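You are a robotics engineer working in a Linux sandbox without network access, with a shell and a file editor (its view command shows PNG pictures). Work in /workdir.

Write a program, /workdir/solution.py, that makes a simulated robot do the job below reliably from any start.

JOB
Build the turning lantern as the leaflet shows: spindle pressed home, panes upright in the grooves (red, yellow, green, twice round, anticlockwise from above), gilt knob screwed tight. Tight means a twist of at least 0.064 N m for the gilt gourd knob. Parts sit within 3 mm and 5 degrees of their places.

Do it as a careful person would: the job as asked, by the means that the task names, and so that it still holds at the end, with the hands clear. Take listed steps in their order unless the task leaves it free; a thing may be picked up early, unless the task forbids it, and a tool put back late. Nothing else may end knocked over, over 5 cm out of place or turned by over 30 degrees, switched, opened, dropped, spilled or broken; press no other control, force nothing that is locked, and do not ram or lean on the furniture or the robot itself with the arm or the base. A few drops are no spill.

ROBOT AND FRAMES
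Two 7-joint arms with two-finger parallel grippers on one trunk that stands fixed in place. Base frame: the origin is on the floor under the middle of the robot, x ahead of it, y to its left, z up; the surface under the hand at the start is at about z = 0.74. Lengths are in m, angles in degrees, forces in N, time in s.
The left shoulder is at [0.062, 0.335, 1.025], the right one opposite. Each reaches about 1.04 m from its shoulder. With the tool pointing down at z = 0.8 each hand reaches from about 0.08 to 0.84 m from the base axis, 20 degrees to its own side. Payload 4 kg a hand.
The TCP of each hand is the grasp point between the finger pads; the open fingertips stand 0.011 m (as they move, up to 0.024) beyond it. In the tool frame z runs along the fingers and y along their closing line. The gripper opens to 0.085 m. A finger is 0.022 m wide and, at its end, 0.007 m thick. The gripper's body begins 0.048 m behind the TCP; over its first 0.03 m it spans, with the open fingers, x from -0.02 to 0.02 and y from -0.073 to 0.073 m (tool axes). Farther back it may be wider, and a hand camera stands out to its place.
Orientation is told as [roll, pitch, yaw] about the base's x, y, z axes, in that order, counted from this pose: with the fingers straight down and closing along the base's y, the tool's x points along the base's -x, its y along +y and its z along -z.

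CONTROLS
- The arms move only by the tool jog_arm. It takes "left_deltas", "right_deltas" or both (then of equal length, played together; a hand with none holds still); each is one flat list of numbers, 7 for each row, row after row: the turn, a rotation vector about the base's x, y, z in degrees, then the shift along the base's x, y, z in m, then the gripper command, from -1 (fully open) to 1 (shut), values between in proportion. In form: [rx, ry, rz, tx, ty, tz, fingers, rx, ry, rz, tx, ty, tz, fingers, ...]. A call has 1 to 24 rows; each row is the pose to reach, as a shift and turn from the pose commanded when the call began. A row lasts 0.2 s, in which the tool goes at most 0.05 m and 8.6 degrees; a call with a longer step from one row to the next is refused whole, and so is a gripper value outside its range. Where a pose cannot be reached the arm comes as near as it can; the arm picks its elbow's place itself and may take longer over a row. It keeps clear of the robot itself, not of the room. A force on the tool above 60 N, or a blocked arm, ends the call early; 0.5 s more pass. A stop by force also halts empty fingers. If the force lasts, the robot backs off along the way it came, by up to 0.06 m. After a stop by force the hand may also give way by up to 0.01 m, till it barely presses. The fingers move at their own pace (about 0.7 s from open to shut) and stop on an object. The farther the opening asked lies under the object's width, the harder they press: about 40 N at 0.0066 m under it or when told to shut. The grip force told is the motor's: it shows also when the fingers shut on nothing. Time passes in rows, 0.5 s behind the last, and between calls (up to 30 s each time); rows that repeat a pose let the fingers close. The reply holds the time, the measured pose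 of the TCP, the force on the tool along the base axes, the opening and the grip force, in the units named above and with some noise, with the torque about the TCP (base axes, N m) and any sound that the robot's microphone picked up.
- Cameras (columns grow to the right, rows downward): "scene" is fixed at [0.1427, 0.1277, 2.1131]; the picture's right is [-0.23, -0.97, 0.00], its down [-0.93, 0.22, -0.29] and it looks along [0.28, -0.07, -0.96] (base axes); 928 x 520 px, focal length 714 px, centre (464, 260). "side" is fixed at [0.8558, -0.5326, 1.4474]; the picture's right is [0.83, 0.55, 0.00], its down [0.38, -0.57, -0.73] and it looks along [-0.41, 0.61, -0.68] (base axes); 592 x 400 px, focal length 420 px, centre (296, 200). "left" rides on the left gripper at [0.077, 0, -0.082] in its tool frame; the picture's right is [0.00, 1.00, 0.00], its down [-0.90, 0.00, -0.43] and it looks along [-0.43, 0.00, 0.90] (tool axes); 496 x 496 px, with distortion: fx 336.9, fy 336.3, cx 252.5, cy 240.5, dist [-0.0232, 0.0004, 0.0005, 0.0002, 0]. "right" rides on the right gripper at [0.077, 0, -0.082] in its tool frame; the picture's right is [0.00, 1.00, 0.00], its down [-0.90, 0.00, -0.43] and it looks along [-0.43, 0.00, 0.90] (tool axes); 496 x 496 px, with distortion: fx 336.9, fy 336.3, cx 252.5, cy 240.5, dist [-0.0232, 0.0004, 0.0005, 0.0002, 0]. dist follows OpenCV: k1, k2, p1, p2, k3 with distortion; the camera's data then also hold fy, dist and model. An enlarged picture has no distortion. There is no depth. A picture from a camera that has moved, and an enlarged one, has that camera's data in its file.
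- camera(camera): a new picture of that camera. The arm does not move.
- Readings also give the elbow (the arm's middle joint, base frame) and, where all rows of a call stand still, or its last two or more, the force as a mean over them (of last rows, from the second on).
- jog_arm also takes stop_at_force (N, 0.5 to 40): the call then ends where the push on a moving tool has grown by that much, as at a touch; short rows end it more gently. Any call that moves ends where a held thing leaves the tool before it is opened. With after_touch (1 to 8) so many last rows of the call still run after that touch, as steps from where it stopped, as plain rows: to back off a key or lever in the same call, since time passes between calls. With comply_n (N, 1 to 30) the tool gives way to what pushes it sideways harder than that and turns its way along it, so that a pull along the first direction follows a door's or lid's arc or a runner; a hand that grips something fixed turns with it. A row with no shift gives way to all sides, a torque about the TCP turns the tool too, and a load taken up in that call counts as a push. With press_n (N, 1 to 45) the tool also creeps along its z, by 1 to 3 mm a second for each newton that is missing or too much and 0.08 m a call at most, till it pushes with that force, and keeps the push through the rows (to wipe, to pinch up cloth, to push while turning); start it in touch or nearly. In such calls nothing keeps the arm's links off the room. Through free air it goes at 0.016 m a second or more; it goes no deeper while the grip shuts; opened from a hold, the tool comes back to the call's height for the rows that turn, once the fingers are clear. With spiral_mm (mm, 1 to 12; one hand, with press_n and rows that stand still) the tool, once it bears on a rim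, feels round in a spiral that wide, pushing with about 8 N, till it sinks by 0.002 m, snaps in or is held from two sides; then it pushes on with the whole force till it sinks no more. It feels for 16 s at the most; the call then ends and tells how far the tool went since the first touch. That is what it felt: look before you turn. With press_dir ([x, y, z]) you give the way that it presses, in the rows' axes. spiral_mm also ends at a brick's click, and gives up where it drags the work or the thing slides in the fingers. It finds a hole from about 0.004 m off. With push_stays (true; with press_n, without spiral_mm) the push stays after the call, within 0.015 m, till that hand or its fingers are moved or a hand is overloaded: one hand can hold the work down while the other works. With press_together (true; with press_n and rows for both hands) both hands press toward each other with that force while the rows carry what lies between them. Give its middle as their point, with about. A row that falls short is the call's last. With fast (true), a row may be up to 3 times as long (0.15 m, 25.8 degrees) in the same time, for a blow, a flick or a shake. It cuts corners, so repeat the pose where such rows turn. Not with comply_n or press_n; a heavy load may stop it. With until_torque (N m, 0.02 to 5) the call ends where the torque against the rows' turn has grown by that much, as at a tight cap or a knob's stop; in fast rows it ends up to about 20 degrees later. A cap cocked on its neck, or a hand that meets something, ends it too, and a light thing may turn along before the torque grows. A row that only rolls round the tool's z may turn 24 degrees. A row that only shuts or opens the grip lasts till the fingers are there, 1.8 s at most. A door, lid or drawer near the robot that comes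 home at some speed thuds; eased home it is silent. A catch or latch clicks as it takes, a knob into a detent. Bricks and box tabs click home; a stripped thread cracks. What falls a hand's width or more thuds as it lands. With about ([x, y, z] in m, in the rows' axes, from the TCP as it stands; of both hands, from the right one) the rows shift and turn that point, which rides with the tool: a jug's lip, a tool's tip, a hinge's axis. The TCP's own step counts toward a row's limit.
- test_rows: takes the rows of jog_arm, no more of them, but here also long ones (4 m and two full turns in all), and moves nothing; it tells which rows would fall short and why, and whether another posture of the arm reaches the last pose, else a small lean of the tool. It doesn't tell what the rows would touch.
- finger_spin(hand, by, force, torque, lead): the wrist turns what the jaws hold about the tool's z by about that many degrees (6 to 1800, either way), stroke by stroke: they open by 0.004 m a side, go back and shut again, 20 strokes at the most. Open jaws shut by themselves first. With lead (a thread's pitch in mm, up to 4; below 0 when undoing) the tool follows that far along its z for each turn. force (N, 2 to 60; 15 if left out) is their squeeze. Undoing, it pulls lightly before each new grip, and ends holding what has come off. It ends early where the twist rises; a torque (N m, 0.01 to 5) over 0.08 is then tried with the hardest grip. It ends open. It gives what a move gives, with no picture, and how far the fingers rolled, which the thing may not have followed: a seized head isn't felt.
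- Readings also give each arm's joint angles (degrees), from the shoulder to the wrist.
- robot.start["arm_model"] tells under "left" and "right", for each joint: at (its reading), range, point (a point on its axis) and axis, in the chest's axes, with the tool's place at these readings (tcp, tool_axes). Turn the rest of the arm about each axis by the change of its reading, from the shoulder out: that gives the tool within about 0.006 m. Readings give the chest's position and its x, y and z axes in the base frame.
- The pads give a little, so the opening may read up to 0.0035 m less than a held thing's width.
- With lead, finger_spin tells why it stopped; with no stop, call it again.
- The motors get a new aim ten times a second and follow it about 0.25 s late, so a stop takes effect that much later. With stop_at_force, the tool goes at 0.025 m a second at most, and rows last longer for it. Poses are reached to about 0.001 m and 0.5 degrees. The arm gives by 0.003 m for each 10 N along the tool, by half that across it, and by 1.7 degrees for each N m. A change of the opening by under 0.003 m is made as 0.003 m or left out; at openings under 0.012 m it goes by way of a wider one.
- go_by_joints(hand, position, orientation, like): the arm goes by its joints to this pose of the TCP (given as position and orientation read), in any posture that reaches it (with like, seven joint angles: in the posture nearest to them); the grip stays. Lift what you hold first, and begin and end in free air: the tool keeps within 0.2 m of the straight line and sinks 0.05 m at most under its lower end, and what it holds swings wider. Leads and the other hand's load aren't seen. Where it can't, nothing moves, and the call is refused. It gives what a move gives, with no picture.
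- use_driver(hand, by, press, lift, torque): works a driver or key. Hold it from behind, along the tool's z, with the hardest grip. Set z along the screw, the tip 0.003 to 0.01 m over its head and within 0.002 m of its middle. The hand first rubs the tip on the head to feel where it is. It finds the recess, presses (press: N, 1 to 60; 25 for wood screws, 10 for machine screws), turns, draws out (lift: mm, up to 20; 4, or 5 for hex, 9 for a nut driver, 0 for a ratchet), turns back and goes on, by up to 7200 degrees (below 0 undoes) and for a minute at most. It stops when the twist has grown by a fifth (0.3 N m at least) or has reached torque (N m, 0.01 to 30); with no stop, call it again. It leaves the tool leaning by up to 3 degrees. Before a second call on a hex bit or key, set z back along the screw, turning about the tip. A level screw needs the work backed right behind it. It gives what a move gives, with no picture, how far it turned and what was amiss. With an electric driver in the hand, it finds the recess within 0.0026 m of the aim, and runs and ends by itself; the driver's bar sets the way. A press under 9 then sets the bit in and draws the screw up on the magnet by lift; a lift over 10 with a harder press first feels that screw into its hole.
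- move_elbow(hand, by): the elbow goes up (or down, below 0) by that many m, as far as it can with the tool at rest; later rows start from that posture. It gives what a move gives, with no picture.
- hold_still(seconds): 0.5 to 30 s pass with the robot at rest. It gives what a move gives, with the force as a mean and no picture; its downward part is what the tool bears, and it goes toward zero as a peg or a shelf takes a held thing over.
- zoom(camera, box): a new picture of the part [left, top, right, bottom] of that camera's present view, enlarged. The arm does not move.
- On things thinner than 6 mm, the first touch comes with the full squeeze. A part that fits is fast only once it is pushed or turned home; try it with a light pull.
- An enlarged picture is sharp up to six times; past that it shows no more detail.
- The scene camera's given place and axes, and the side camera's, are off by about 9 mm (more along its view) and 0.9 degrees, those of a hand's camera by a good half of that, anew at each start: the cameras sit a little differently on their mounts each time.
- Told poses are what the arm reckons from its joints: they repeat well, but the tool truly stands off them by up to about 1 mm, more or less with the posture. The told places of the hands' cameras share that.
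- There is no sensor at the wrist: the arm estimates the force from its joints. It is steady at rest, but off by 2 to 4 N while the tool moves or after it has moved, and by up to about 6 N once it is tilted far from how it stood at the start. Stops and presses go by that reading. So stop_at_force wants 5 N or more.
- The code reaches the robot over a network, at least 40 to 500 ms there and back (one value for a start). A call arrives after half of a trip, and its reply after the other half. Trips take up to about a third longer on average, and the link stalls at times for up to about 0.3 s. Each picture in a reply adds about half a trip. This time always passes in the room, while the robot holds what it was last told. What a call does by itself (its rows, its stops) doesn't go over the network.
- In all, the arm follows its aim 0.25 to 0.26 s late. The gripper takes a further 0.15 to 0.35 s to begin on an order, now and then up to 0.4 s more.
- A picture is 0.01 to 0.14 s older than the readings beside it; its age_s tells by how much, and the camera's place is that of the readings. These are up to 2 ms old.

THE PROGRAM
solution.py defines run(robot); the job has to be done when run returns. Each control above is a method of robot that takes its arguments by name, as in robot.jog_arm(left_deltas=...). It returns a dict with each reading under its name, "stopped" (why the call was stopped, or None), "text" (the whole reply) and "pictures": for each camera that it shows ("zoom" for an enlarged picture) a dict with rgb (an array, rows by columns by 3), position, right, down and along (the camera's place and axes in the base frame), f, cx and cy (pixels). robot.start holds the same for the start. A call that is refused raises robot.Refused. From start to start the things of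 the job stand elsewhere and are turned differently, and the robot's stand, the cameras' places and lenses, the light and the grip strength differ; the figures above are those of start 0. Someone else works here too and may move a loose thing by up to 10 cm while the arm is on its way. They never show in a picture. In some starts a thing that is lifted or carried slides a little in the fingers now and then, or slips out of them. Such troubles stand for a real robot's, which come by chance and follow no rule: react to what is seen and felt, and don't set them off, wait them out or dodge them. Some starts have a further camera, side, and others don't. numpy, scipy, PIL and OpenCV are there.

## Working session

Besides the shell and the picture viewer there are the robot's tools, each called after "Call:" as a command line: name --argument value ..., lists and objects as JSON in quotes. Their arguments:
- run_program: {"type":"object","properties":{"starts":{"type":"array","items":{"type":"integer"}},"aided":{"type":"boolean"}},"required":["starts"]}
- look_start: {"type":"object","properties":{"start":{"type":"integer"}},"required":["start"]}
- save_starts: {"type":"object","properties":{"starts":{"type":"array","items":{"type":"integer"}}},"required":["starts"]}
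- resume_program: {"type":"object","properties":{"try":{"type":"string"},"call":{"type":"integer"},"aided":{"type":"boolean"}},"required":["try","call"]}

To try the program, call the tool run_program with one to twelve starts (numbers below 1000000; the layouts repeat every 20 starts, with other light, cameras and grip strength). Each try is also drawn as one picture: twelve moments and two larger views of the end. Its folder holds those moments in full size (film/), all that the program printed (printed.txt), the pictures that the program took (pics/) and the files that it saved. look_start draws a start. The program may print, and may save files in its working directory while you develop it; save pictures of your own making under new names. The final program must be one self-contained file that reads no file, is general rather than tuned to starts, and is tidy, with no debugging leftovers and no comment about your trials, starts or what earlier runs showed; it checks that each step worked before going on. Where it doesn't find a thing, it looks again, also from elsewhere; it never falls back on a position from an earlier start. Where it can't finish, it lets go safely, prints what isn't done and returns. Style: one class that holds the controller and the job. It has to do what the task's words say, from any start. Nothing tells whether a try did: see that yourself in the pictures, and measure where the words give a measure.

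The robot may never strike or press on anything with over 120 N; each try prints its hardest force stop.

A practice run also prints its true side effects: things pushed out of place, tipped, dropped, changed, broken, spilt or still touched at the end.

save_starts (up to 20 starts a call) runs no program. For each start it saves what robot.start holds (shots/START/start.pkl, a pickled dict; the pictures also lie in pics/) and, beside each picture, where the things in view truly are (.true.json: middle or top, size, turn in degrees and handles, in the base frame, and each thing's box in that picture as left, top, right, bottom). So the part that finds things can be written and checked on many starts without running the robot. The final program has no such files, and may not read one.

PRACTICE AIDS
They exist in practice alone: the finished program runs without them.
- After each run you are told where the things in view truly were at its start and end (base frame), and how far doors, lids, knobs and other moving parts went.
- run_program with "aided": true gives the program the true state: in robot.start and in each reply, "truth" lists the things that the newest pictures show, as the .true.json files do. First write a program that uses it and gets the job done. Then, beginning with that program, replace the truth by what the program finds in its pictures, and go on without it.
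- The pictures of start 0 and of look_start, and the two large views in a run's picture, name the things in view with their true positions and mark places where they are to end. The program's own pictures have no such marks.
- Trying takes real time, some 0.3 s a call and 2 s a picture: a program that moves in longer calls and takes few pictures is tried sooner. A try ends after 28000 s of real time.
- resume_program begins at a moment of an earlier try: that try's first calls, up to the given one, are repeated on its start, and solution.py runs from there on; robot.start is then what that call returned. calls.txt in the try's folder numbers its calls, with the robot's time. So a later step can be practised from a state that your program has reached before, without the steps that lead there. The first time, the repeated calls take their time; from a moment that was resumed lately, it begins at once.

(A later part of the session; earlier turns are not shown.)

```bash
cd /workdir && cat src/a_geometry.py
```

```text
"""Builds the turning lantern with two arms.

Every part has a small model of convex pieces. Colour maps tell roughly where a part is; the
model's edges are then fitted to enlarged hand-camera pictures: on the table, in the fingers
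and in the lantern. Lengths are in m (the models' in mm), angles in degrees. A hand's frame has
its origin at the TCP, z up along the fingers, y along their closing line and the camera at -x.
"""
from types import SimpleNamespace as Record

import cv2
import numpy as np
from scipy.ndimage import map_coordinates
from scipy.optimize import least_squares
from scipy.spatial import ConvexHull
from scipy.spatial.transform import Rotation

MM = 1e-3
TABLE = 0.74
UP = np.array([0.0, 0.0, 1.0])


# ---------------------------------------------------------------- poses

def pose(xyz=(0, 0, 0), rpy=(0, 0, 0)):
    """A 4 x 4 pose from a position and [roll, pitch, yaw]."""
    frame = np.eye(4)
    frame[:3, :3] = Rotation.from_euler("xyz", rpy, degrees=True).as_matrix()
    frame[:3, 3] = xyz
    return frame


def shift(x=0.0, y=0.0, z=0.0):
    return pose((x, y, z))


def spin(yaw):
    return pose(rpy=(0, 0, yaw))


def twist(step):
    """Poses from rows of [shift, rotation vector in degrees]."""
    step = np.asarray(step, float)
    frames = np.zeros(step.shape[:-1] + (4, 4))
    frames[..., :3, :3] = Rotation.from_rotvec(step[..., 3:], degrees=True).as_matrix()
    frames[..., :3, 3] = step[..., :3]
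    frames[..., 3, 3] = 1
    return frames


def inv(frame):
    return np.linalg.inv(frame)


def apply(frame, points):
    return np.asarray(points) @ frame[:3, :3].T + frame[:3, 3]


def unit(vectors):
    return vectors / np.maximum(np.linalg.norm(vectors, axis=-1, keepdims=True), 1e-12)


def turn_of(frame):
    """The rotation vector of a pose, in degrees."""
    return Rotation.from_matrix(frame[:3, :3]).as_rotvec(degrees=True)


def yaw_of(frame):
    return np.degrees(np.arctan2(frame[1, 0] - frame[0, 1], frame[0, 0] + frame[1, 1]))


def lean_of(frame):
    return np.degrees(np.arccos(np.clip(frame[2, 2], -1, 1)))


def level(frame):
    return pose(frame[:3, 3], (0, 0, yaw_of(frame)))


def grounded(frame):
    """A pose set level on the table."""
    return pose((*frame[:2, 3], TABLE), (0, 0, yaw_of(frame)))


def bearing(origin, place):
    """The direction from one point to another, seen from above."""
    return np.degrees(np.arctan2(place[1] - origin[1], place[0] - origin[0]))


def apart(a, b):
    """The distance of two poses, seen from above."""
    return float(np.linalg.norm(a[:2, 3] - b[:2, 3]))


def placed(frames, points):
    return points @ frames[:, :3, :3].transpose(0, 2, 1) + frames[:, None, :3, 3]


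def scattered(places):
    """Poses at these places, turned anyhow."""
    frames = np.tile(np.eye(4), (len(places), 1, 1))
    frames[:, :3, :3], frames[:, :3, 3] = Rotation.random(len(places), 3).as_matrix(), places
    return frames


def evolve(frames, score, sizes, count):
    """The best pose and its score, found by varying the best of some poses by ever smaller steps."""
    random = np.random.default_rng(2)
    for size in sizes:
        scores = score(frames, size)
        best = frames[np.argsort(-scores)[:int(10 + 90 * size)]]
        steps = random.normal(0, size, (count, 6)) * random.uniform(0.2, 1, (count, 1)) * (0.02, 0.02, 0.02, 25, 25, 25)
        frames = np.vstack([best, best[random.integers(len(best), size=count)] @ twist(steps)])
    return best[0], scores.max()


# ---------------------------------------------------------------- models of the parts

def block(x, y, z, turn=0.0):
    return apply(spin(turn), [(i, j, k) for i in x for j in y for k in z])


def lathe(profile, sides=32, at=(0, 0), turn=0.0):
    """The corners of a round piece from its (radius, height) profile."""
    angles = np.radians(turn + np.arange(sides) * 360 / sides)
    return np.array([(at[0] + r * np.cos(a), at[1] + r * np.sin(a), z)
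                     for r, z in profile for a in angles])


def model(pieces, loops=(), covers=()):
    """A model from convex pieces, closed lines on upward faces, and pieces that only hide."""
    hulls = [ConvexHull(np.asarray(corners, float) * MM) for corners in list(pieces) + list(covers)]
    planes = [np.unique(hull.equations.round(7), axis=0) for hull in hulls]
    edges = np.array([[*hull.points[np.delete(hull.simplices[face], k)],
                       hull.equations[face, :3], hull.equations[other, :3]]
                      for hull in hulls[:len(pieces)] for face, others in enumerate(hull.neighbors)
                      for k, other in enumerate(others) if other > face]).reshape(-1, 4, 3)
    a, b, n1, n2 = edges.transpose(1, 0, 2)
    keep = (n1 * n2).sum(1) < 0.99999
    for out, back in ((n1, n2), (n2, n1)):
        inward = -unit(back - out * (out * back).sum(1, keepdims=True))
        beside = (a + b) / 2 + 0.05 * MM * (out + inward)
        for piece in planes:
            keep &= (beside @ piece[:, :3].T + piece[:, 3]).max(1) > 0
    lines = [[a, b, UP, -UP] for loop in loops
             for a, b in zip(np.asarray(loop) * MM, np.roll(loop, 1, axis=0) * MM)]
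    return Record(planes=planes, corners=[hull.points[hull.vertices] for hull in hulls],
                  edges=np.concatenate([edges[keep], np.reshape(lines, (-1, 4, 3))]))


def joined(parts):
    """One model from (model, pose) pairs."""
    planes, corners, edges = [], [], []
    for shape, frame in parts:
        planes += [p @ inv(frame) for p in shape.planes]
        corners += [apply(frame, c) for c in shape.corners]
        edges.append(shape.edges @ frame[:3, :3].T)
        edges[-1][:, :2] += frame[:3, 3]
    return Record(planes=planes, corners=corners, edges=np.concatenate(edges))


def bevelled(shape):
    """The model with more planes at its edges and corners, so that they tell distances well."""
    ways = unit(block(*[(-1, 0, 1)] * 3)[np.arange(27) != 13])
    planes = [np.vstack([planes, np.column_stack([ways, -(corners @ ways.T).max(0)])])
              for planes, corners in zip(shape.planes, shape.corners)]
    return Record(planes=planes, corners=shape.corners)


def polar(radius, angle):
    return radius * np.cos(np.radians(angle)), radius * np.sin(np.radians(angle))


def post_pieces():
    """Tenon, core, red bead, pin and the four fins that form the grooves."""
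    pieces = [np.vstack([block((-2.8, 2.8), (-4.8, 4.8), (0,)), block((-4, 4), (-6, 6), (2.4, 20))]),
              lathe([(5.25, 20), (5.25, 130)], 12), lathe([(3, 20.6), (3, 129.4)], 16, (3.7, 0)),
              lathe([(3.6, 130), (3.6, 139), (1, 145.1)], 16)]
    for groove in (120, -120):
        for side in (1, -1):
            pieces.append(np.vstack([block((2, 11.1), (1.92 * side, 4.65 * side), (20, 125.8), groove),
                                     block((2, 11.1), (3.4 * side, 4.65 * side), (130,), groove)]))
    return pieces


def pane_model():
    """A pane is mostly seen edge on, so that its short edges have to count several times."""
    shape = model([block((-31.8, 31.8), (-1.45, 1.45), (0, 108))])
    short = np.linalg.norm(shape.edges[:, 0] - shape.edges[:, 1], axis=1) < 5 * MM
    shape.edges = np.concatenate([shape.edges] + [shape.edges[short]] * 5)
    return shape


def finger_reach(opening):
    """How far the fingertips stand beyond the TCP at this opening."""
    return 0.0242 - 0.05715 * (1 - np.sqrt(1 - ((opening - 0.012) / 0.1143) ** 2))


def fingers(opening):
    """What the fingers hide, in the hand's frame."""
    half, tip = opening / 2 / MM, -finger_reach(opening) / MM
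    covers = []
    for turn in (0, 180):
        covers += [block((-12, 12), (half - 0.2, half + 8.5), (tip - 1, tip + 39), turn),
                   block((-9, 9), (half + 7, half + 15), (tip + 4, tip + 45), turn),
                   block((-21, 21), (min(half, 12) - 0.5, 75), (tip + 38, 70), turn)]
    return model([], covers=covers)


CORNERS = [30 + 60 * k for k in range(6)]
RING_TOPS = [lathe([(r, 21)], 48, polar(30, a)) for a in (0, 120, 240) for r in (19.3, 21.6)]
BUSH_TOP = [lathe([(r, 30)], 24) for r in (4.3, 7.95)]
MOUTHS = [apply(spin(a), [(70.6, -6.35, 36), (79.4, -6.35, 36), (79.4, 6.35, 36), (70.6, 6.35, 36)])
          for a in CORNERS]
WALLS = ([block((60.3, 69.5), (-30, 30), (14, 35.6), a + 30) for a in CORNERS]
         + [block((65.7, 84.4), (-11.4, 11.4), (14, 36), a) for a in CORNERS])
BUSH = lathe([(7.95, 14), (7.95, 30)], 24)
PLATE = lathe([(102, 0.5), (102, 11.5), (98.3, 14.7)], 6, turn=30)
SHAPES = {
    "base": model([PLATE] + WALLS, RING_TOPS + BUSH_TOP + MOUTHS, [BUSH]),
    "marks": model([], RING_TOPS + BUSH_TOP + MOUTHS, WALLS + [BUSH]),
    "tea light": model([lathe([(18, 0.3), (18, 17.6), (17.6, 18)], 48),
                        lathe([(3, 18), (4.5, 22), (4.3, 26), (2.5, 31.5), (0.5, 35)], 16)]),
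    "spindle": model([lathe([(2.2, 0), (3, 2), (3, 13)]), lathe([(7, 13), (7, 28.5), (6.5, 29)]),
                      lathe([(3, 29), (3, 85), (1, 89)])]),
    "wheel": model([lathe([(9.4, 34), (9.4, 56.7)]), lathe([(40.2, 0.3), (40.2, 36)], 64)],
                   [lathe([(39, 36.05)], 64)]),
    "post": model(post_pieces()),
    "pane": pane_model(),
    "roof": model([block((59.3, 72.4), (-30, 30), (0.3, 7.4), a + 30) for a in CORNERS]
                  + [lathe([(12.5, 0.3), (12.5, 8.2)], 24, polar(75.06, a)) for a in CORNERS]
                  + [lathe([(12.6, 20), (12.6, 44)]), lathe([(2.9, 44), (2.9, 53), (2.2, 54)], 16)],
                  [lathe([(4.15, 8.25)], 16, polar(75.06, a)) for a in CORNERS]),
    "knob": model([lathe([(11, 0), (13.9, 4.8), (13.9, 13.1), (7.2, 19.1)], 28),
                   lathe([(7.2, 19.1), (8.8, 24.7), (5.55, 31.1), (0.5, 36.3)], 28)]),
    "post rack": model([block((-50.3, 50.3), (-80, 125), (0.5, 25))]),
    "pane rack": model([block((-71.5, 71.5), (-95.5, 95.5), (0.5, 22))]),
    "leaflet": model([[(x, y, z) for x, z in ((0, 0), (149, 257), (190, 0)) for y in (-212, 212)]]),
}

# Simpler and slightly larger models, to keep clear of.
BULKS = dict(SHAPES, **{
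    "base": model([PLATE, BUSH] + WALLS),
    "tea light": model([lathe([(18.5, 0), (18.5, 18)], 12), lathe([(5, 18), (4, 35)], 6)]),
    "spindle": model([lathe([(7.5, 0), (7.5, 29), (3, 89)], 8)]),
    "wheel": model([lathe([(41, 0), (41, 38)], 16), lathe([(10, 38), (10, 57)], 8)]),
    "post": model([block((-9, 7), (-12, 12), (0, 145))]),
    "pane": model([block((-32, 32), (-4, 4), (0, 108))]),
    "roof": model([lathe([(106, 0), (112, 24), (25, 26)], 6, turn=30), lathe([(13, 20), (13, 54)], 8)]),
    "knob": model([lathe([(14, 0), (14, 14), (8, 30), (2, 37)], 8)]),
})
BULKS = {kind: bevelled(shape) for kind, shape in BULKS.items()}

# Places in the racks (the rows nearest to the robot first) and in the lantern.
POST_SLOTS = [pose((x * MM, y * MM, 6 * MM), (0, 0, -90)) for x in (-30, 30) for y in (-55, 0, 55)]
SPINDLE_SLOT = shift(0, 105 * MM, 12 * MM)
PANE_SLOTS = [pose((x * MM, y * MM, 4 * MM), (0, 0, 90)) for x in (-55, 0, 55) for y in (48, -48)]
SEATS = {
    "tea light": [spin(a) @ shift(30 * MM, 0, 15 * MM) for a in (0, 120, 240)],
    "spindle": [shift(0, 0, 15.7 * MM)],
    "wheel": [shift(0, 0, 60 * MM)],
    "post": [spin(a) @ shift(75.06 * MM, 0, 16 * MM) for a in CORNERS],
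    "pane": [spin(a + 30) @ shift(65 * MM, 0, 35.6 * MM) @ spin(90) for a in CORNERS],
    "roof": [shift(0, 0, 146 * MM)],
    "knob": [shift(0, 0, 190 * MM)],
}


# ---------------------------------------------------------------- fitting models to pictures

def project(view, points):
    local = apply(inv(view.frame), points)
    return view.centre + view.f * local[..., :2] / np.maximum(local[..., 2:], 1e-3)


def hidden(points, eye, shape, frame):
    """Which points the pieces of a model hide from the eye."""
    back = inv(frame)
    points, eye = apply(back, points), apply(back, eye)
    length = np.linalg.norm(eye - points, axis=1)
    result = np.zeros(len(points), bool)
    for planes in shape.planes:
        start = points @ planes[:, :3].T + planes[:, 3] + 0.06 * MM
        slope = planes[:, :3] @ eye + planes[:, 3] + 0.06 * MM - start
        cut = -start / np.where(np.abs(slope) < 1e-12, 1e-12, slope)
        enter = np.where(slope <= -1e-12, cut, 0).max(axis=1, initial=0)
        leave = np.where(slope > -1e-12, cut, 1).min(axis=1, initial=1)
        result |= (leave - enter) * length > 0.2 * MM
    return result


def outline(view, shape, frame, others=(), count=500):
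    """Points along the model's edges that a view shows, with their directions and weights."""
    a, b, n1, n2 = shape.edges.transpose(1, 0, 2)
    sight = apply(inv(frame), view.frame[:3, 3]) - (a + b) / 2
    front1, front2 = (n1 * sight).sum(1) > 0, (n2 * sight).sum(1) > 0
    rim = front1 != front2
    keep = rim | (front1 & front2 & ((n1 * n2).sum(1) < 0.75))
    a, b, weight = a[keep], b[keep], np.where(rim[keep], 1.0, 0.6)
    span = np.linalg.norm(project(view, apply(frame, a)) - project(view, apply(frame, b)), axis=1)
    marks = np.concatenate([[0], np.cumsum(np.minimum(span, 1500))])
    along = np.arange(0.5, marks[-1], max(2.0, marks[-1] / (4 * count)))
    edge = np.searchsorted(marks, along) - 1
    share = (along - marks[edge]) / (marks[edge + 1] - marks[edge])
    points = a[edge] + (b - a)[edge] * share[:, None]
    world = apply(frame, points)
    pixels = project(view, world)
    size = np.array(view.rgb.shape[1::-1])
    seen = np.flatnonzero(((pixels > 3) & (pixels < size - 4)).all(1))
    for cover, place in [(shape, frame), *others, *view.covers]:
        seen = seen[~hidden(world[seen], view.frame[:3, 3], cover, place)]
    seen = seen[np.linspace(0, len(seen) - 1, min(count, len(seen))).astype(int)]
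    return points[seen], unit(b - a)[edge[seen]], weight[edge[seen]]


def normals(view, frame, points, directions):
    """The pixels of edge points, and the edges' normals in the picture."""
    pixels = project(view, apply(frame, points))
    along = unit(project(view, apply(frame, points + 1e-4 * directions)) - pixels)
    return pixels, along[:, ::-1] * (-1, 1)


def gradients(view):
    """The colour gradients of a picture, and the size of one that counts as an edge."""
    if "gradients" not in view.cache:
        smooth = cv2.GaussianBlur(np.sqrt(view.rgb.astype(np.float32) + 10) * 22, (0, 0), 0.9)
        gx, gy = cv2.Sobel(smooth, -1, 1, 0) / 8, cv2.Sobel(smooth, -1, 0, 1) / 8
        grain = np.percentile(np.sqrt((gx ** 2 + gy ** 2).sum(2)), 40)
        view.cache["gradients"] = gx, gy, 2.5 + 2 * grain
    return view.cache["gradients"]


def edge_map(view, blur):
    """Edge strength for eight directions, spread over some pixels."""
    if "edges" not in view.cache:
        gx, gy, floor = gradients(view)
        xx, xy, yy = (gx * gx).sum(2), (gx * gy).sum(2), (gy * gy).sum(2)
        angle = 0.5 * np.arctan2(2 * xy, xx - yy)
        strength = (xx + yy) / (xx + yy + floor ** 2)
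        view.cache["edges"] = [(strength * np.cos(angle - k * np.pi / 8) ** 24).astype(np.float32)
                               for k in range(8)]
    radius = int(2 ** round(np.log2(np.clip(blur, 1, 32))))
    if radius not in view.cache:
        disc = cv2.getStructuringElement(cv2.MORPH_RECT, (2 * (radius // 2) + 1,) * 2)
        view.cache[radius] = np.stack([
            cv2.GaussianBlur(cv2.dilate(cv2.blur(layer, (3, 3)), disc), (0, 0), 0.7 * radius)
            for layer in view.cache["edges"]])
    return view.cache[radius]


def nearest_edges(view, pixels, across, reach):
    """For each point, the offset and the strength of the best edge along its normal."""
    gx, gy, floor = gradients(view)
    offsets = np.arange(-reach - 1, reach + 1.01, 0.5)
    grid = (pixels[:, None] + across[:, None] * offsets[:, None]).astype(np.float32)
    sx, sy = (cv2.remap(g, grid[..., 0], grid[..., 1], cv2.INTER_CUBIC) for g in (gx, gy))
    nx, ny = across[:, 0, None, None], across[:, 1, None, None]
    power = np.linalg.norm(sx * nx + sy * ny, axis=2)
    square = power > 1.8 * np.linalg.norm(sy * nx - sx * ny, axis=2)
    before, here, after = power[:, :-2], power[:, 1:-1], power[:, 2:]
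    strength = here ** 2 / (here ** 2 + floor ** 2) * (here >= before) * (here > after) * square[:, 1:-1]
    best = (strength * np.exp(-(offsets[1:-1] / reach) ** 2)).argmax(1)
    rows = np.arange(len(best))
    before, here, after = before[rows, best], here[rows, best], after[rows, best]
    fraction = 0.5 * (before - after) / np.minimum(before - 2 * here + after, -1e-6)
    return offsets[best + 1] + 0.5 * np.clip(fraction, -1, 1), strength[rows, best]


def search(view, shape, frame, spread, axes, others):
    """A few promising steps from a guessed pose, by ever finer sampling of the edge maps."""
    points, directions, weight = outline(view, shape, frame, others, 200)
    if len(points) < 12:
        return np.zeros((1, 6))
    random = np.random.default_rng(1)
    local, toward = inv(axes) @ frame, inv(view.frame) @ axes
    points = apply(local, points)
    directions = directions @ local[:3, :3].T

    def pictured(steps, where):
        frames = toward @ twist(steps)
        seen = where @ frames[:, :3, :3].transpose(0, 2, 1) + frames[:, None, :3, 3]
        return view.centre + view.f * seen[..., :2] / np.maximum(seen[..., 2:], 1e-3)

    moved = np.linalg.norm(pictured(np.diag(spread), points) - pictured(np.zeros((1, 6)), points), axis=2)
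    pixels_per_spread = np.maximum(moved.mean(1), 1e-6)
    blur = 1.0
    while np.prod(np.maximum(1, pixels_per_spread / blur)) > 700:
        blur *= 2
    steps = random.uniform(-1, 1, (2500, 6)) * spread
    steps[0] = 0
    size = np.array(view.rgb.shape[1::-1]) - 1
    while True:
        pixels = pictured(steps, points)
        along = pictured(steps, points + 1e-4 * directions) - pixels
        bins = np.round(np.arctan2(along[..., 0], -along[..., 1]) * 8 / np.pi).astype(int) % 8
        at = np.clip(np.round(pixels), 0, size).astype(int)
        score = edge_map(view, blur)[bins, at[..., 1], at[..., 0]] @ weight / weight.sum()
        order = np.argsort(-score * (1 - 0.02 * ((steps / np.maximum(spread, 1e-9)) ** 2).mean(1)))
        picked, room = [], np.ones(len(steps), bool)
        for index in order[:600]:
            if room[index] and len(picked) < (4 if blur <= 1 else 12):
                picked.append(index)
                room &= np.abs(pixels[:, ::10] - pixels[index, ::10]).max(2).mean(1) > 1.5 * blur
        if blur <= 1:
            return steps[picked]
        jitter = np.minimum(spread, 1.3 * blur * spread / pixels_per_spread)
        steps = np.vstack([steps[picked], np.repeat(steps[picked], 1500 // len(picked), axis=0)])
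        steps[len(picked):] += random.normal(0, 0.6, (len(steps) - len(picked), 6)) * jitter
        steps = np.clip(steps, -1.2 * spread, 1.2 * spread)
        blur /= 2


def matches(view, frame, samples, reach):
    """Edge points of a model with the places, normals and weights of the edges found for them."""
    points, directions, weight = samples
    pixels, across = normals(view, frame, points, directions)
    offset, strength = nearest_edges(view, pixels, across, reach)
    return Record(points=points, pixels=pixels + across * offset[:, None], across=across,
                  weight=weight * strength, offset=offset, full=weight.sum())


def misfit(view, frame, match):
    return ((project(view, apply(frame, match.points)) - match.pixels) * match.across).sum(1)


def refine(views, shape, frame, spread, axes, others, step):
    """Draws a model onto the nearest edges; gives its pose and the share of edges that agree."""
    free, local = np.flatnonzero(spread), inv(axes) @ frame
    step, used = step.copy(), []
    for stage, reach in enumerate((3.0, 3.0, 2.5, 2.0, 2.0, 2.0)):
        place = axes @ twist(step) @ local
        if stage % 3 == 0:
            used = [(view, outline(view, shape, place, others)) for view in views]
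            used = [(view, samples) for view, samples in used if len(samples[0]) >= 12]
        if not used:
            return Record(pose=place, support=0.0, step=step, shown=0)
        found = [(view, matches(view, place, samples, reach)) for view, samples in used]

        def errors(at):
            return np.concatenate([misfit(view, axes @ twist(at) @ local, m) for view, m in found])

        error = errors(step)
        weight = np.concatenate([m.weight / m.full for _, m in found])
        support = float(weight @ np.exp(-(error / 1.5) ** 2) / len(found))
        if len(free):
            slope = np.stack([(errors(step + 1e-3 * spread * np.eye(6)[k]) - error) / 1e-3 for k in free], 1)
            weight = 150 * weight / (1 + (error / (0.4 * reach)) ** 2)
            prior = 6 * np.eye(len(free))
            step[free] -= spread[free] * np.linalg.solve(
                slope.T @ (slope * weight[:, None]) + prior,
                slope.T @ (error * weight) + prior @ (step[free] / spread[free]))
    shown = sum(len(m.points) for _, m in found)
    return Record(pose=axes @ twist(step) @ local, support=support * min(shown / 120, 1), step=step, shown=shown)


def fit(views, shape, frame, spread, axes=None, others=()):
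    """Fits a model near a guessed pose.

    spread says how far it may be off along and about the given axes (its own, if there are
    none), in mm and degrees; others are the (model, pose) pairs that may hide it.
    """
    spread = np.array(spread, float) * (MM, MM, MM, 1, 1, 1)
    axes = frame if axes is None else axes
    starts = search(views[0], shape, frame, spread, axes, others) if spread.any() else np.zeros((1, 6))
    fits = [refine(views, shape, frame, spread, axes, others, step) for step in starts]
    return max(fits, key=lambda f: f.support - 0.01 * ((f.step / np.maximum(spread, 1e-9)) ** 2).sum())
```

```bash
cd /workdir && cat src/b_colour.py src/c_arm.py
```

```text
# ---------------------------------------------------------------- finding things by colour

def ramp(values, low, high):
    return np.clip((values - low) / (high - low), 0, 1).astype(np.float32)


def ground(centre, half, step, height=0.0):
    """A level grid of points round a place, rows along x and columns along y."""
    x, y = (np.arange(c - h, c + h, step) for c, h in zip(centre, np.broadcast_to(half, 2)))
    return np.stack(np.meshgrid(x, y, [TABLE + height], indexing="ij"), -1)[:, :, 0]


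def sampled(view, picture, points):
    pixels = np.clip(project(view, points), -9, 2000).astype(np.float32)
    return cv2.remap(picture, pixels[..., 0], pixels[..., 1], cv2.INTER_LINEAR)


def filled(view, corners):
    """The pixels that a convex piece covers."""
    pixels = np.clip(project(view, corners), -5000, 5000).round().astype(np.int32)
    return cv2.fillConvexPoly(np.zeros(view.rgb.shape[:2], np.uint8), cv2.convexHull(pixels), 1)


def chroma(view):
    """log(R / B), log(R / G) and log(G) of each pixel."""
    red, green, blue = cv2.split(np.log(cv2.GaussianBlur(view.rgb.astype(np.float32), (0, 0), 0.7) + 8))
    return np.dstack([red - blue, red - green, green])


def table_tint(view, known=None):
    """The colour of the table in a view: the bluest that is common, or the nearest to a known one."""
    if known is None:
        values = sampled(view, chroma(view), ground((0.55, 0), (0.2, 0.55), 0.005)).reshape(-1, 3)
    else:
        values = chroma(view)[::4, ::4].reshape(-1, 3)
    values = values[(values[:, 2] > 4.4) & (np.abs(values[:, 0] - values[:, 1]) < 0.25) & (values[:, 1] > -0.45)]
    if len(values) > 300:
        bluest = np.percentile(values[:, 0], 5) if known is None else known[0]
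        values = values[np.abs(values[:, 0] - bluest) < 0.13]
    return np.median(values, axis=0) if len(values) > 300 else known


def colour_map(view, name):
    """How well each pixel fits a colour's name, from 0 to 1; "seen" leaves out the fingers."""
    if "seen" not in view.cache:
        warmth, redness, light = cv2.split(chroma(view) - view.tint.astype(np.float32))
        yellowness = warmth - redness
        seen = np.ones(light.shape, np.uint8)
        for shape, frame in view.covers:
            for corners in shape.corners:
                if apply(inv(view.frame) @ frame, corners)[:, 2].min() > 0.005:
                    seen &= 1 - filled(view, apply(frame, corners))
        green = ramp(-redness, 0.15, 0.4) * ramp(yellowness, 0.1, 0.3)
        table = ramp(warmth, 0.2, 0.1) * (1 - green) * ramp(light, -1.3, -0.9)
        lit = ramp(light, -2.2, -1.6)
        maps = {"seen": 1.0, "table": table, "solid": 1 - table, "green": green,
                "red": ramp(redness - 0.75 * yellowness, 0.12, 0.3),
                "warm": ramp(yellowness, 0.25, 0.45) * ramp(yellowness - 0.6 * redness, 0, 0.15) * (1 - green) * lit,
                "white": (1 - table) * ramp(light, -0.3, -0.05) * ramp(warmth, 0.8, 0.55)}
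        maps["coloured"] = np.clip(maps["red"] + maps["warm"] + green, 0, 1)
        maps["vivid"] = np.clip(maps["red"] + green + ramp(warmth, 1.15, 1.4), 0, 1)
        maps["not green"] = 1 - cv2.dilate(green, np.ones((7, 7), np.uint8))
        view.cache.update({key: (layer * seen).astype(np.float32) for key, layer in maps.items()})
    return view.cache[name]


def disc(radius, sides=24, turn=0.0):
    return lathe([(radius, 0)], sides, turn=turn)


def hexagon(radius):
    return disc(radius, 6, 30)


def box(x, y, margin=0.0):
    return block((x[0] - margin, x[1] + margin), (y[0] - margin, y[1] + margin), (0,))


def patches(height, yaws, *regions):
    """A colour template at a height: (colour, outline, hole, the share of that colour that is enough)."""
    return Record(height=height * MM, yaws=yaws, regions=regions)


def rack_patches(x, y, *more):
    return patches(23, range(-50, 51, 4), ("coloured", box(x, y, -3), box(x, y, -16), 1),
                   ("warm", box(x, y), None, 0.45), ("table", box(x, y, 16), box(x, y, 4), 0.9), *more)


PEAR = np.vstack([box((-11, 6), (-16, 16)), box((17,) * 2, (-11, 11)), box((30,) * 2, (-2, 2))])
TEMPLATES = {
    "base": patches(15, range(0, 60, 4), ("solid", hexagon(99), None, 1), ("red", hexagon(99), None, 0.4),
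                    ("solid", hexagon(99), hexagon(88), 1), ("table", hexagon(120), hexagon(107), 0.9)),
    "roof": patches(6, range(0, 60, 4), ("solid", hexagon(82), hexagon(70), 1),
                    ("red", hexagon(82), hexagon(70), 0.4), ("table", hexagon(62), hexagon(35), 0.6),
                    ("table", hexagon(108), hexagon(94), 0.8)),
    "post rack": rack_patches((-50, 50), (-80, 125), *[("not green", box((-70, 70), (-80, 125)), None, 1)] * 2),
    "pane rack": rack_patches((-71, 71), (-95, 95)),
    "wheel": patches(38, [0], ("solid", disc(37), None, 1), ("warm", disc(37), disc(14), 0.55),
                     ("solid", disc(38), disc(28), 1), ("table", disc(58), disc(46), 0.85)),
    "tea light": patches(16, [0], ("white", disc(16), disc(6), 0.85), ("solid", disc(16), None, 1),
                         ("table", disc(32), disc(23), 0.9)),
    "knob": patches(13, [0], ("warm", disc(11), None, 0.8), ("table", disc(34), disc(25), 0.95)),
    "lying knob": patches(13, range(0, 360, 12), ("warm", box((-9, 4), (-11, 11)), None, 0.9),
                          ("warm", box((4, 22), (-5, 5)), None, 0.9),
                          ("table", box((-22, 36), (-22, 22)), PEAR, 0.95)),
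    "leaflet": patches(0, range(-24, 25, 2), ("white", box((3, 20), (-200, 200)), None, 0.7),
                       ("solid", box((3, 20), (-205, 205)), None, 1),
                       ("table", box((-20, -3), (-200, 200)), None, 0.9),
                       ("table", box((0, 20), (-250, 250)), box((-9, 30), (-220, 220)), 0.9)),
}

# The ways a part may rest: its template, its pose in the template's frame, and how far off that may be.
KNOB_LYING = pose((-9 * MM, 0, 14.5 * MM), (0, 90, 0))
RESTING = {
    "tea light": [("tea light", np.eye(4), (5, 5, 0, 0, 0, 0))],
    "wheel": [("wheel", np.eye(4), (9, 9, 0, 0, 0, 0))],
    "roof": [("roof", np.eye(4), (6, 6, 0, 0, 0, 4))],
    "knob": [("lying knob", KNOB_LYING, (5, 5, 0, 0, 0, 15)),
             ("lying knob", pose((-8 * MM, 0, 18.3 * MM), (0, 113.7, 0)), (5, 5, 0, 0, 0, 15)),
             ("knob", np.eye(4), (6, 6, 0, 0, 0, 0))],
}


def stencil(outline_mm, hole, yaw, step):
    """A kernel that averages over a turned outline, less its hole."""
    half = int(np.linalg.norm(outline_mm, axis=1).max() * MM / step) + 2
    kernel = np.zeros((2 * half + 1,) * 2, np.uint8)
    for corners, value in ((outline_mm, 1), (hole, 0)):
        if corners is not None:
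            cells = (apply(spin(yaw), corners)[:, 1::-1] * MM / step + half) * 16
            cv2.fillConvexPoly(kernel, cv2.convexHull(cells.round().astype(np.int32)), value, shift=4)
    return kernel.astype(np.float32) / max(kernel.sum(), 1)


def spot(view, kind, centre=(0.55, 0), half=(0.42, 0.68), step=0.003, count=4):
    """The places near a centre that look most like a thing, as (score, pose), the best first."""
    template = TEMPLATES[kind]
    points = ground(centre, half, step, template.height)
    layers = {name: sampled(view, colour_map(view, name), points)
              for name in {"seen"} | {region[0] for region in template.regions}}
    scores = np.ones((len(template.yaws),) + points.shape[:2], np.float32)
    for score, yaw in zip(scores, template.yaws):
        for name, outline_mm, hole, enough in template.regions:
            kernel = stencil(outline_mm, hole, yaw, step)
            share, seen = (cv2.filter2D(layers[key], -1, kernel, borderType=cv2.BORDER_CONSTANT)
                           for key in (name, "seen"))
            share = (share + 0.6 * enough * (1 - seen)) / enough
            score *= np.minimum(share, 0.95 + 0.05 * share * enough) * ramp(seen, 0.2, 0.5)
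    best, found = scores.max(0), []
    size = np.linalg.norm(template.regions[0][1], axis=1).max() * MM
    for _ in range(count):
        cell = np.unravel_index(cv2.GaussianBlur(best, (0, 0), 0.7).argmax(), best.shape)
        yaw = template.yaws[scores[:, cell[0], cell[1]].argmax()]
        found.append((float(best[cell]), pose((*points[cell][:2], TABLE), (0, 0, yaw))))
        best[np.linalg.norm(points - points[cell], axis=2) < size + 0.018] = 0
    return sorted(found, key=lambda item: -item[0])


def table_outline(view):
    """The corners of the table's top, as far as a view shows it."""
    points = ground((0.55, 0), (0.45, 0.7), 0.005)
    top = cv2.morphologyEx((sampled(view, colour_map(view, "table"), points) > 0.6).astype(np.uint8),
                           cv2.MORPH_OPEN, np.ones((7, 7), np.uint8))
    _, labels, sizes, _ = cv2.connectedComponentsWithStats(top)
    if len(sizes) < 2:
        return None
    return ConvexHull(points[labels == 1 + sizes[1:, cv2.CC_STAT_AREA].argmax()][:, :2]).equations


def pane_colour(view, frame):
    """The colour of a pane, from the edges of its frame that a view shows."""
    rim = [(x, 0, 108) for x in range(-30, 31, 2)] + [(x, 0, z) for x in (-32, 32) for z in range(30, 107, 2)]
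    points = apply(frame, np.array(rim) * MM)
    points = points[~hidden(points, view.frame[:3, 3], SHAPES["pane"], frame)]
    votes = [sampled(view, colour_map(view, name), points[None]).mean() for name in ("red", "warm", "green")]
    return ("red", "yellow", "green")[int(np.argmax(votes))]


def band_contrast(views, frame, others):
    """How plainly the wavy band shows that is printed near the foot of a pane with this pose."""
    x, z = np.meshgrid(np.arange(-22, 23, 2), (12, 13.5, 15, 20, 22))
    sums = np.zeros(2)
    for view in views:
        eye = apply(inv(frame), view.frame[:3, 3])
        points = apply(frame, np.dstack([x, np.full(x.shape, 1.45 * np.sign(eye[1])), z]) * MM)
        seen = sampled(view, colour_map(view, "seen"), points).min(0) > 0.5
        for shape, place in others:
            seen &= ~hidden(points.reshape(-1, 3), view.frame[:3, 3], shape, place).reshape(x.shape).any(0)
        colours = sampled(view, chroma(view), points)
        contrast = np.linalg.norm(colours[:3] - colours[3:].mean(0), axis=2).max(0)
        if seen.sum() > 5:
            sums += unit(eye)[1] ** 2 * seen.mean() * np.array([np.median(contrast[seen]), 1])
    return sums[0] / sums[1] if sums[1] > 0.02 else 0.25


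def depth_map(view, items):
    """For each pixel, how far ahead the nearest of some (model, pose) pairs lies."""
    depth = np.full(view.rgb.shape[:2], 9.0, np.float32)
    for shape, frame in items:
        for planes, corners in zip(shape.planes, shape.corners):
            ahead = apply(inv(view.frame) @ frame, corners)[:, 2]
            planes = planes @ inv(frame) @ view.frame
            planes = planes[planes[:, 3] > 0]
            if ahead.min() > 0.005 and len(planes):
                rows, columns = np.nonzero(filled(view, apply(frame, corners)))
                rays = np.column_stack([(np.column_stack([columns, rows]) - view.centre) / view.f, np.ones(len(rows))])
                hits = (planes[:, 3] / np.maximum(-rays @ planes[:, :3].T, 1e-9)).max(1)
                depth[rows, columns] = np.minimum(depth[rows, columns], np.minimum(hits, ahead.max()))
    return depth


def evidence(view, colour, known):
    """Notes in a view where a colour shows that the known things do not explain (1), and where not (-1)."""
    found = cv2.morphologyEx((colour_map(view, colour) > 0.5).astype(np.uint8), cv2.MORPH_CLOSE, np.ones((5, 5)))
    cv2.drawContours(found, cv2.findContours(found, cv2.RETR_EXTERNAL, cv2.CHAIN_APPROX_SIMPLE)[0], -1, 1, -1)
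    found = cv2.morphologyEx(found, cv2.MORPH_OPEN, np.ones((3, 3)))
    alike = [(BULKS[thing.kind], where(thing)) for thing in known if colour == "solid" or "rack" not in thing.kind]
    explained = cv2.dilate((depth_map(view, alike) < 9).astype(np.float32), np.ones((7, 7)))
    view.depth = depth_map(view, [(SHAPES[thing.kind], where(thing)) for thing in known])
    view.evidence = (2 * found - 1.0 - found * explained).astype(np.float32) * colour_map(view, "seen")


def surface(shape, count=200):
    """Points spread over a model's faces, and normals as long as the share of its area that each stands for."""
    hulls = [ConvexHull(corners) for corners in shape.corners]
    a, b, c = np.vstack([hull.points[hull.simplices] for hull in hulls]).transpose(1, 0, 2)
    areas = np.cumsum(np.linalg.norm(np.cross(b - a, c - a), axis=1))
    face = np.searchsorted(areas, (np.arange(count) + 0.5) / count * areas[-1])
    u, v = (np.arange(count)[:, None] * ratio % 1 for ratio in (0.754878, 0.569840))
    points = a[face] + np.sqrt(u) * ((1 - v) * b[face] + v * c[face] - a[face])
    return points, np.vstack([hull.equations[:, :3] for hull in hulls])[face] / count


def cover(views, shape, seeds):
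    """The pose near some seed points in which a model covers the views' evidence best, and how well."""
    points, faces = surface(shape)
    middle, corners = points.mean(0), np.vstack(shape.corners)

    def score(frames, size):
        frames[:, 2, 3] += np.maximum(TABLE - placed(frames, corners - middle)[..., 2].min(1), 0)
        total = np.zeros(len(frames))
        for view in views:
            local = inv(view.frame) @ frames
            seen = placed(local, points - middle)
            facing = np.maximum(-(unit(seen) * (faces @ local[:, :3, :3].transpose(0, 2, 1))).sum(2), 0)
            pixels = (view.centre + view.f * seen[..., :2] / np.maximum(seen[..., 2:], 1e-3)).astype(np.float32)
            value, depth = (cv2.remap(layer, pixels, None, cv2.INTER_LINEAR) for layer in (view.evidence, view.depth))
            total += (facing * np.maximum(value, 0.8 * size - 1) * (seen[..., 2] < depth + 0.004)).sum(1)
        return total

    frame, share = evolve(scattered(np.resize(seeds, (4000, 3))), score, np.geomspace(1, 0.02, 16), 1200)
    return frame @ shift(*-middle), share


# ---------------------------------------------------------------- the arm and its grips

CAMERA = np.eye(4)
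CAMERA[:3] = [[0, 0.90259, 0.43051, -0.077], [1, 0, 0, 0], [0, 0.43051, -0.90259, 0.082]]
UPPER_ARM, FOREARM, WRIST = 0.4208, 0.3143, 0.3095
REACH = 0.729
ALL_ROUND = range(0, 360, 15)


def grasp(depth, width, opening, turns, frames=(np.eye(4),)):
    """How a part is taken: the fingertips' height on it, its width there, the opening to come
    with, the turns that leave the part the same, and the hand's ways of standing on it."""
    height = shift(0, 0, depth * MM + finger_reach(width * MM))
    return Record(hands=[frame @ height for frame in frames], width=width * MM, opening=opening * MM,
                  turns=turns)


GRASPS = {
    "tea light": grasp(9.5, 36, 52, ALL_ROUND),
    "spindle": grasp(29.7, 6, 26, ALL_ROUND),
    "wheel": grasp(40, 19, 38, ALL_ROUND),
    "post": grasp(102, 14.7, 30, [0], [shift(-2.1 * MM) @ spin(90), shift(-2.1 * MM) @ spin(-90)]),
    "pane": grasp(82, 3, 22, [0, 180]),
    "roof": grasp(29.5, 25, 42, range(0, 360, 60), [spin(30)]),
    "knob": grasp(3, 27.8, 44, ALL_ROUND),
    "base": grasp(21, 10.1, 24, range(0, 360, 60), [shift(65 * MM) @ spin(yaw) for yaw in (90, -90)]),
}


def lying_knob(leans, yaws):
    """Grips on the lying knob, with the hand leaning towards its tip."""
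    return grasp(0, 27.8, 44, [0], [inv(KNOB_LYING) @ pose((lean / 12 * MM, 0, 8.8 * MM), (0, lean, 0)) @ spin(yaw)
                                    for lean in leans for yaw in yaws])


def leaning(plan):
    """The same grips with the hand leaning, for places that an upright hand cannot get to."""
    pivot = shift(0, 0, 0.002 - finger_reach(plan.width))
    return narrowed(plan, [hand @ pivot @ pose(rpy=(0, lean, 0)) @ shift(0, 0, finger_reach(plan.width))
                           for hand in all_hands(plan) for lean in (18, -18)])


def narrowed(plan, hands):
    return Record(hands=hands, width=plan.width, opening=plan.opening, turns=[0])


def all_hands(plan):
    return [spin(turn) @ hand for hand in plan.hands for turn in plan.turns]


def where(thing):
    """The pose of a thing that stands on the table, sits in another or is held."""
    return thing.local if thing.parent is None else where(thing.parent) @ thing.local


def raised(frame, height):
    return shift(0, 0, height) @ frame


def coordinates(frame):
    """A hand's pose as position, lean (a level rotation vector) and yaw."""
    yaw = yaw_of(frame)
    return np.array([*frame[:3, 3], *turn_of(frame @ spin(-yaw))[:2], yaw])


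def frames_of(rows):
    frames = twist(np.column_stack([rows[:, :5], np.zeros(len(rows))]))
    return frames @ twist(np.column_stack([np.zeros((len(rows), 5)), rows[:, 5]]))


def in_steps(corners, step, turn=7.5):
    """Rows of coordinates that lead from the first corner through the others."""
    rows = []
    for a, b in zip(corners, corners[1:]):
        count = max(np.linalg.norm(b[:3] - a[:3]) / step, np.linalg.norm(b[3:] - a[3:]) / turn, 1)
        rows += list(np.linspace(a, b, int(np.ceil(count)) + 1)[1:])
    return np.array(rows)


def posture(arm, frames):
    """The arm's stretch, its wrist's bend and its wrist's roll at these poses, with the elbow up."""
    line = frames[:, :3, 3] + WRIST * frames[:, :3, 2] - arm.shoulder
    stretch = np.linalg.norm(line, axis=1)
    hinge = unit(np.cross(UP, line))
    dip = np.arccos(np.clip((stretch ** 2 + FOREARM ** 2 - UPPER_ARM ** 2) / (2 * stretch * FOREARM), -1, 1))
    forearm = unit(line) * np.cos(dip)[:, None] + np.cross(hinge, unit(line)) * np.sin(dip)[:, None]
    axis = np.cross(forearm, -frames[:, :3, 2])
    bend = np.arctan2(np.linalg.norm(axis, axis=1), -(forearm * frames[:, :3, 2]).sum(1))
    bend = np.where((unit(axis) * hinge).sum(1) < -0.6, -bend, bend)
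    roll = np.arctan2(-(axis * frames[:, :3, 0]).sum(1), -(axis * frames[:, :3, 1]).sum(1))
    return stretch, np.degrees(bend), np.degrees(roll)


def within_reach(arm, frames):
    """The poses, drawn level towards the shoulder as far as the arm is too short for them."""
    frames = frames.copy()
    line = frames[:, :3, 3] + WRIST * frames[:, :3, 2] - arm.shoulder
    room = np.sqrt(np.maximum(REACH ** 2 - line[:, 2] ** 2, 0.01))
    excess = np.maximum(np.linalg.norm(line[:, :2], axis=1) - room, 0)
    frames[:, :2, 3] -= unit(line[:, :2]) * excess[:, None]
    return frames


def hand_spheres(opening):
    """Spheres (x, y, z, radius) that fill the fingers, the gripper, its camera and the wrist."""
    half, tip = opening / 2 / MM, -finger_reach(opening) / MM
    side = [(x, half + 4, tip + 4, 4) for x in (-7, 7)]
    side += [(x, half + 8, tip + z, 8) for x in (-3, 3) for z in (14, 28)]
    side += [(0, half / 2 + 28, 36, 15), (0, 53, 64, 20), (0, 25, 70, 22)]
    middle = [(0, 0, z, 46) for z in (120, 160, 200, 250)] + [(-77, y, 98, 20) for y in (-10, 10)]
    return np.array(side + [(x, -y, z, r) for x, y, z, r in side] + middle
                    + [(-50, 0, 120, 25), (0, 0, 310, 65)]) * MM


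def hand_gap(frame, opening, own_opening):
    """The gap between a hand and another one that has this pose in its frame."""
    other, own = hand_spheres(opening), hand_spheres(own_opening)
    return (np.linalg.norm(apply(frame, other[:, :3])[:, None] - own[:, :3], axis=2) - other[:, 3:] - own[:, 3]).min()


def rescue_grasps(kind):
    """The ways to pick up a fallen part that leave its usual grip free for the other hand."""
    edges = [(10, z, angle) for z in (20, 37, 54) for angle in range(60, 136, 15)]
    edges += [(x, 22, angle) for x in (-14, 0, 14) for angle in range(135, 181, 15)]
    plans = [grasp(0, 3, 18, [0, 180], [pose((x * MM, 0, z * MM), (0, angle, 0)) @ spin(yaw)
                                        for x, z, angle in edges for yaw in (0, 180)])]
    plans += [grasp(-depth, 63.6, 75, [0, 180], [pose((0, 0, z * MM), (-90, 0, 0)) @ spin(yaw) @ pose(rpy=(roll, 0, 0))
                                                 for z in (22, 38, 54) for yaw in (90, -90) for roll in rolls])
              for depth, rolls in ((6, [0]), (2.2, [0]), (6.5, [8, -8]))]
    usual = GRASPS[kind]
    return [narrowed(plan, [hand for hand in all_hands(plan) if 0.015 < max(
        hand_gap(inv(hand) @ other, usual.opening, plan.opening) for other in all_hands(usual))]) for plan in plans]


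def part_points(kind):
    """Points on a part: its corners and those halfway to its middle."""
    points = [np.vstack([c, (c + c.mean(0)) / 2, c.mean(0)]) for c in BULKS[kind].corners]
    return np.vstack(points)


def gaps(points, radii, things):
    """For each set of spheres, the least gap to these things."""
    gap = np.full(len(points), 1.0)
    for thing in things:
        local = apply(inv(where(thing)), points)
        for planes in BULKS[thing.kind].planes:
            gap = np.minimum(gap, ((local @ planes[:, :3].T + planes[:, 3]).max(2) - radii).min(1))
    return gap
```

```bash
cd /workdir && cat src/z_dev.py mk.sh res.sh ed.py dr.sh sm.sh lg.sh
```

```text
# ================================================================ DEV ONLY
import pickle, time, traceback, os, warnings
warnings.filterwarnings('ignore','Gimbal')
def show(T): return '['+' '.join(f'{v:.1f}' for v in T[:3,3]*1000)+'|'+' '.join(f'{v:.1f}' for v in Rotation.from_matrix(T[:3,:3]).as_euler('xyz',degrees=True))+']'
def draw(view,items):
    im=view.rgb[...,::-1].copy()
    for shape,frame,others in items:
        s=outline(view,shape,frame,others,250)
        if len(s[0])<3: continue
        m=matches(view,frame,s,2.0); px=project(view,apply(frame,s[0]))
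        for p,w,o in zip(px,m.weight/s[2],m.offset):
            cv2.circle(im,(int(round(p[0]*16)),int(round(p[1]*16))),16,(0,255,0) if w>.4 and abs(o)<1.2 else (255,0,255),-1,cv2.LINE_AA,4)
    return im
class Dev(LanternBuilder):
    n=0; nf=0; t=0; depth=0
    def log(s,*a): print(f'{s.n:4d} {s.t:6.1f}',*a)
    def call(s,control,**k):
        r=super().call(control,**k); s.n+=1; s.t=r.get('time_s',s.t)
        if control in('zoom','camera'): return r
        arm=s.arms[0] if 'left_deltas' in k or k.get('hand')=='left' else s.arms[1]
        o={a:b for a,b in k.items() if 'deltas' not in a and a!='hand'}; rows=len(k.get(arm.name+'_deltas',[]))//7
        s.log(' ',control[:3],arm.name[0],rows,o if control!='go_by_joints' and o else '',show(arm.local),'w%.1f'%(arm.opening*1000),'F',arm.force.tolist(),'j3 %d j7 %d'%(arm.joints[2],arm.joints[6]) if lean_of(arm.local)<10 else str([round(q) for q in arm.joints]),('STOP '+str(r['stopped'])[10:60]) if r['stopped'] else '')
        extra={a:b for a,b in r.items() if not a.startswith(('left','right','chest','stopped')) and a not in('text','stopped','time_s','pictures','truth')}
        if extra: s.log('    ',extra)
        return r
    def measure(s,views,thing,spread,guess=None,axes=None,whole=False):
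        g0=where(thing) if guess is None else guess; t=time.process_time(); f=super().measure(views,thing,spread,guess,axes,whole); s.nf+=1
        shape=joined([(SHAPES[thing.kind],np.eye(4))]+[(SHAPES[q.kind],q.local) for q in s.inside(thing)]) if whole else None
        held=any(a.held is thing for a in s.arms)
        s.log('  fit#%d'%s.nf,thing.kind,'HELD '+show(inv(views[0].hand)@f.pose) if held else show(f.pose),'step',(f.step*(1e3,1e3,1e3,1,1,1)).round(1).tolist(),'sup %.2f n%d t%.1f'%(f.support,f.shown,time.process_time()-t))
        near=[o for o in s.things if o is not thing and o.local is not None and (o.parent is None or o.parent.local is not None) and (shape is None or o.parent is not thing) and apart(where(o),f.pose)<.2]
        others=[(SHAPES[o.kind],where(o)) for o in near]
        for i,v in enumerate(views): cv2.imwrite(f'fit{s.nf:03d}{"abcdef"[i]}.jpg',draw(v,[(shape or SHAPES[thing.kind],f.pose,others)]))
        pickle.dump(Record(kind=thing.kind,guess=g0,spread=spread,axes=axes,result=f,held=held,inside=[(q.kind,q.local) for q in s.inside(thing)] if whole else [],others=[(o.kind,where(o)) for o in near],
            views=[Record(rgb=int(v.rgb.sum(dtype=np.int64)),frame=v.frame,f=v.f,centre=v.centre,hand=v.hand,tint=v.tint,opening=v.opening) for v in views]),open(f'fit{s.nf:03d}.pkl','wb'))
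        return f
    def look(s,arm,*a,**k):
        v=super().look(arm,*a,**k); v.opening=arm.opening; return v
    def survey(s,*a,**k):
        super().survey(*a,**k); s.log('SURVEY',*[f'{t.kind} {show(where(t)) if t.local is not None else None};' for t in s.things if t.parent is None])
    def solve_mount(s,arm,shots):
        ok=super().solve_mount(arm,shots); s.log('MOUNT',arm.name,ok,show(inv(CAMERA)@arm.mount),show(s.base.local)); return ok
    def seated(s,arm,part):
        ok=super().seated(arm,part); s.log('SEATED' if ok else 'NOT-SEATED',part.kind,part.seat); return ok
    def install(s,part):
        s.log('INSTALL',part.kind); s.save(); return super().install(part)
    drops=()
    def lift(s,arm):
        super().lift(arm)
        if s.drops and not getattr(arm.held,'dropped',0):
            arm.held.dropped=1
            if s.drops[0] is None: return s.drops.pop(0)
            dx,dy,dz,rx,ry=s.drops.pop(0); s.log('DEV DROP',arm.held.kind,dx,dy,dz,rx,ry)
            s.move(arm,raised(arm.local,dz*MM),shift(dx*MM,dy*MM,dz*MM)@arm.local@pose(rpy=(rx,ry,0)))
            arm.grip=0.0; s.move(arm,raised(arm.local,0.05),step=0.012)
    def best_rescue(s,part):
        r=super().best_rescue(part); s.log('RESCUE %.2f'%r[0],r[1].name,'w%.1f'%(r[2].width*1e3),'usual' if r[2] is GRASPS[part.kind] else '',show(r[3]),'lean %.0f'%lean_of(where(part)@r[3])); return r
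    def find_fallen(s,part,place):
        r=super().find_fallen(part,place); s.log('FALLEN',r,part.kind,part.colour,show(where(part)@shift(0,0,.054)) if r else place); s.save(); return r
    def save(s):
        robot,s.robot=s.robot,None; pickle.dump({k:v for k,v in s.__dict__.items()},open(f'state{s.n:04d}.pkl','wb')); s.robot=robot
def upgrade(b):
    slots={'spindle':[SPINDLE_SLOT],'post':POST_SLOTS,'pane':PANE_SLOTS}
    for t in b.things:
        k=[i for i,o in enumerate(b.all(t.kind)) if o is t][0]
        d=dict(rack=b.all('pane rack' if t.kind=='pane' else 'post rack')[0] if t.kind in slots else None,slot=slots[t.kind][k] if t.kind in slots else None,colour=None,exact=t is b.base,last=getattr(t,'lost_at',None),home=None,width=None,usual=False)
        for a,v in d.items(): t.__dict__.setdefault(a,v)
def run(robot):
    b=Dev(robot)
    try:
        DEV_MAIN(b)
    except Exception:
        traceback.print_exc(file=__import__('sys').stdout)
    print(' '*3000)
def DEV_MAIN(b): b.build()
_bc=band_contrast
def band_contrast(*a):
    r=_bc(*a); print('band %.2f'%r); return r
#!/bin/sh
# mk.sh [extra.py] : dev build;  mk.sh final : clean build
cd /workdir
if [ "$1" = final ]; then cat src/[a-d]_*.py > solution.py; else cat src/[a-d]_*.py src/z_dev.py $1 > solution.py; fi
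python3 -c "import ast;ast.parse(open('solution.py').read())" && wc -l solution.py
#!/bin/sh
# res.sh RUN CALL 'python body using b' : dev build that resumes from a saved state
cd /workdir
python3 - "$1" "$2" "${3:-b.build_rest()}" <<'P'
import sys,base64,zlib,glob
run,call,body=sys.argv[1:4]
d=glob.glob(f'runs/{run}*')[0]
blob=base64.b85encode(zlib.compress(open(f'{d}/state{int(call):04d}.pkl','rb').read())).decode()
open('x_res.py','w').write(f'''
def DEV_MAIN(b):
    import base64,zlib
    robot=b.robot; b.__dict__.update(pickle.loads(zlib.decompress(base64.b85decode({blob!r})))); b.robot=robot; upgrade(b)
'''+''.join('    '+l+'\n' for l in body.split('\n')))
P
./mk.sh x_res.py
def sub(path, pairs):
    s=open(path).read()
    for a,b in pairs:
        assert s.count(a)==1,(path,a,s.count(a))
        s=s.replace(a,b)
    open(path,'w').write(s)
def swap(path,start,end,new):
    s=open(path).read(); assert s.count(start)==1,(start,s.count(start))
    a=s.index(start); b=s.index(end,a) if end else len(s)
    open(path,'w').write(s[:a]+new+s[b:])
A,B,C,D,Z=('src/'+n for n in('a_geometry.py','b_colour.py','c_arm.py','d_class.py','z_dev.py'))
#!/bin/sh
# dr.sh RUN : short log of a rescue run
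awk '{ if ($1 ~ /^[0-9]+$/) n=$1; if ($0 ~ /TROUBLE|SEATED|Error|DROP|FALLEN|RESCUE|STOP|press_n|^band|File /) print ($1 ~ /^[0-9]+$/ ? "" : n": ")$0 }' runs/$1/printed.txt | uniq | cut -c1-${2:-135}
#!/bin/sh
for d in runs/$1_*; do echo "== $d seated $(grep -a -c ' SEATED' $d/printed.txt)"; awk '{ if ($1 ~ /^[0-9]+$/) n=$1; if ($0 ~ /TROUBLE|NOT-SEATED|Error|LOST|thud|crack/) print n": "$0 }' $d/printed.txt | cut -c1-${2:-150} | tail -12; done
#!/bin/sh
# lg.sh RUNDIR-suffix FROM TO : log lines for calls FROM..TO
awk -v a=$2 -v b=$3 '{ if ($1 ~ /^[0-9]+$/) n=$1; if (n>=a && n<=b && NF) print }' runs/$1/printed.txt | cut -c1-${4:-190}
```

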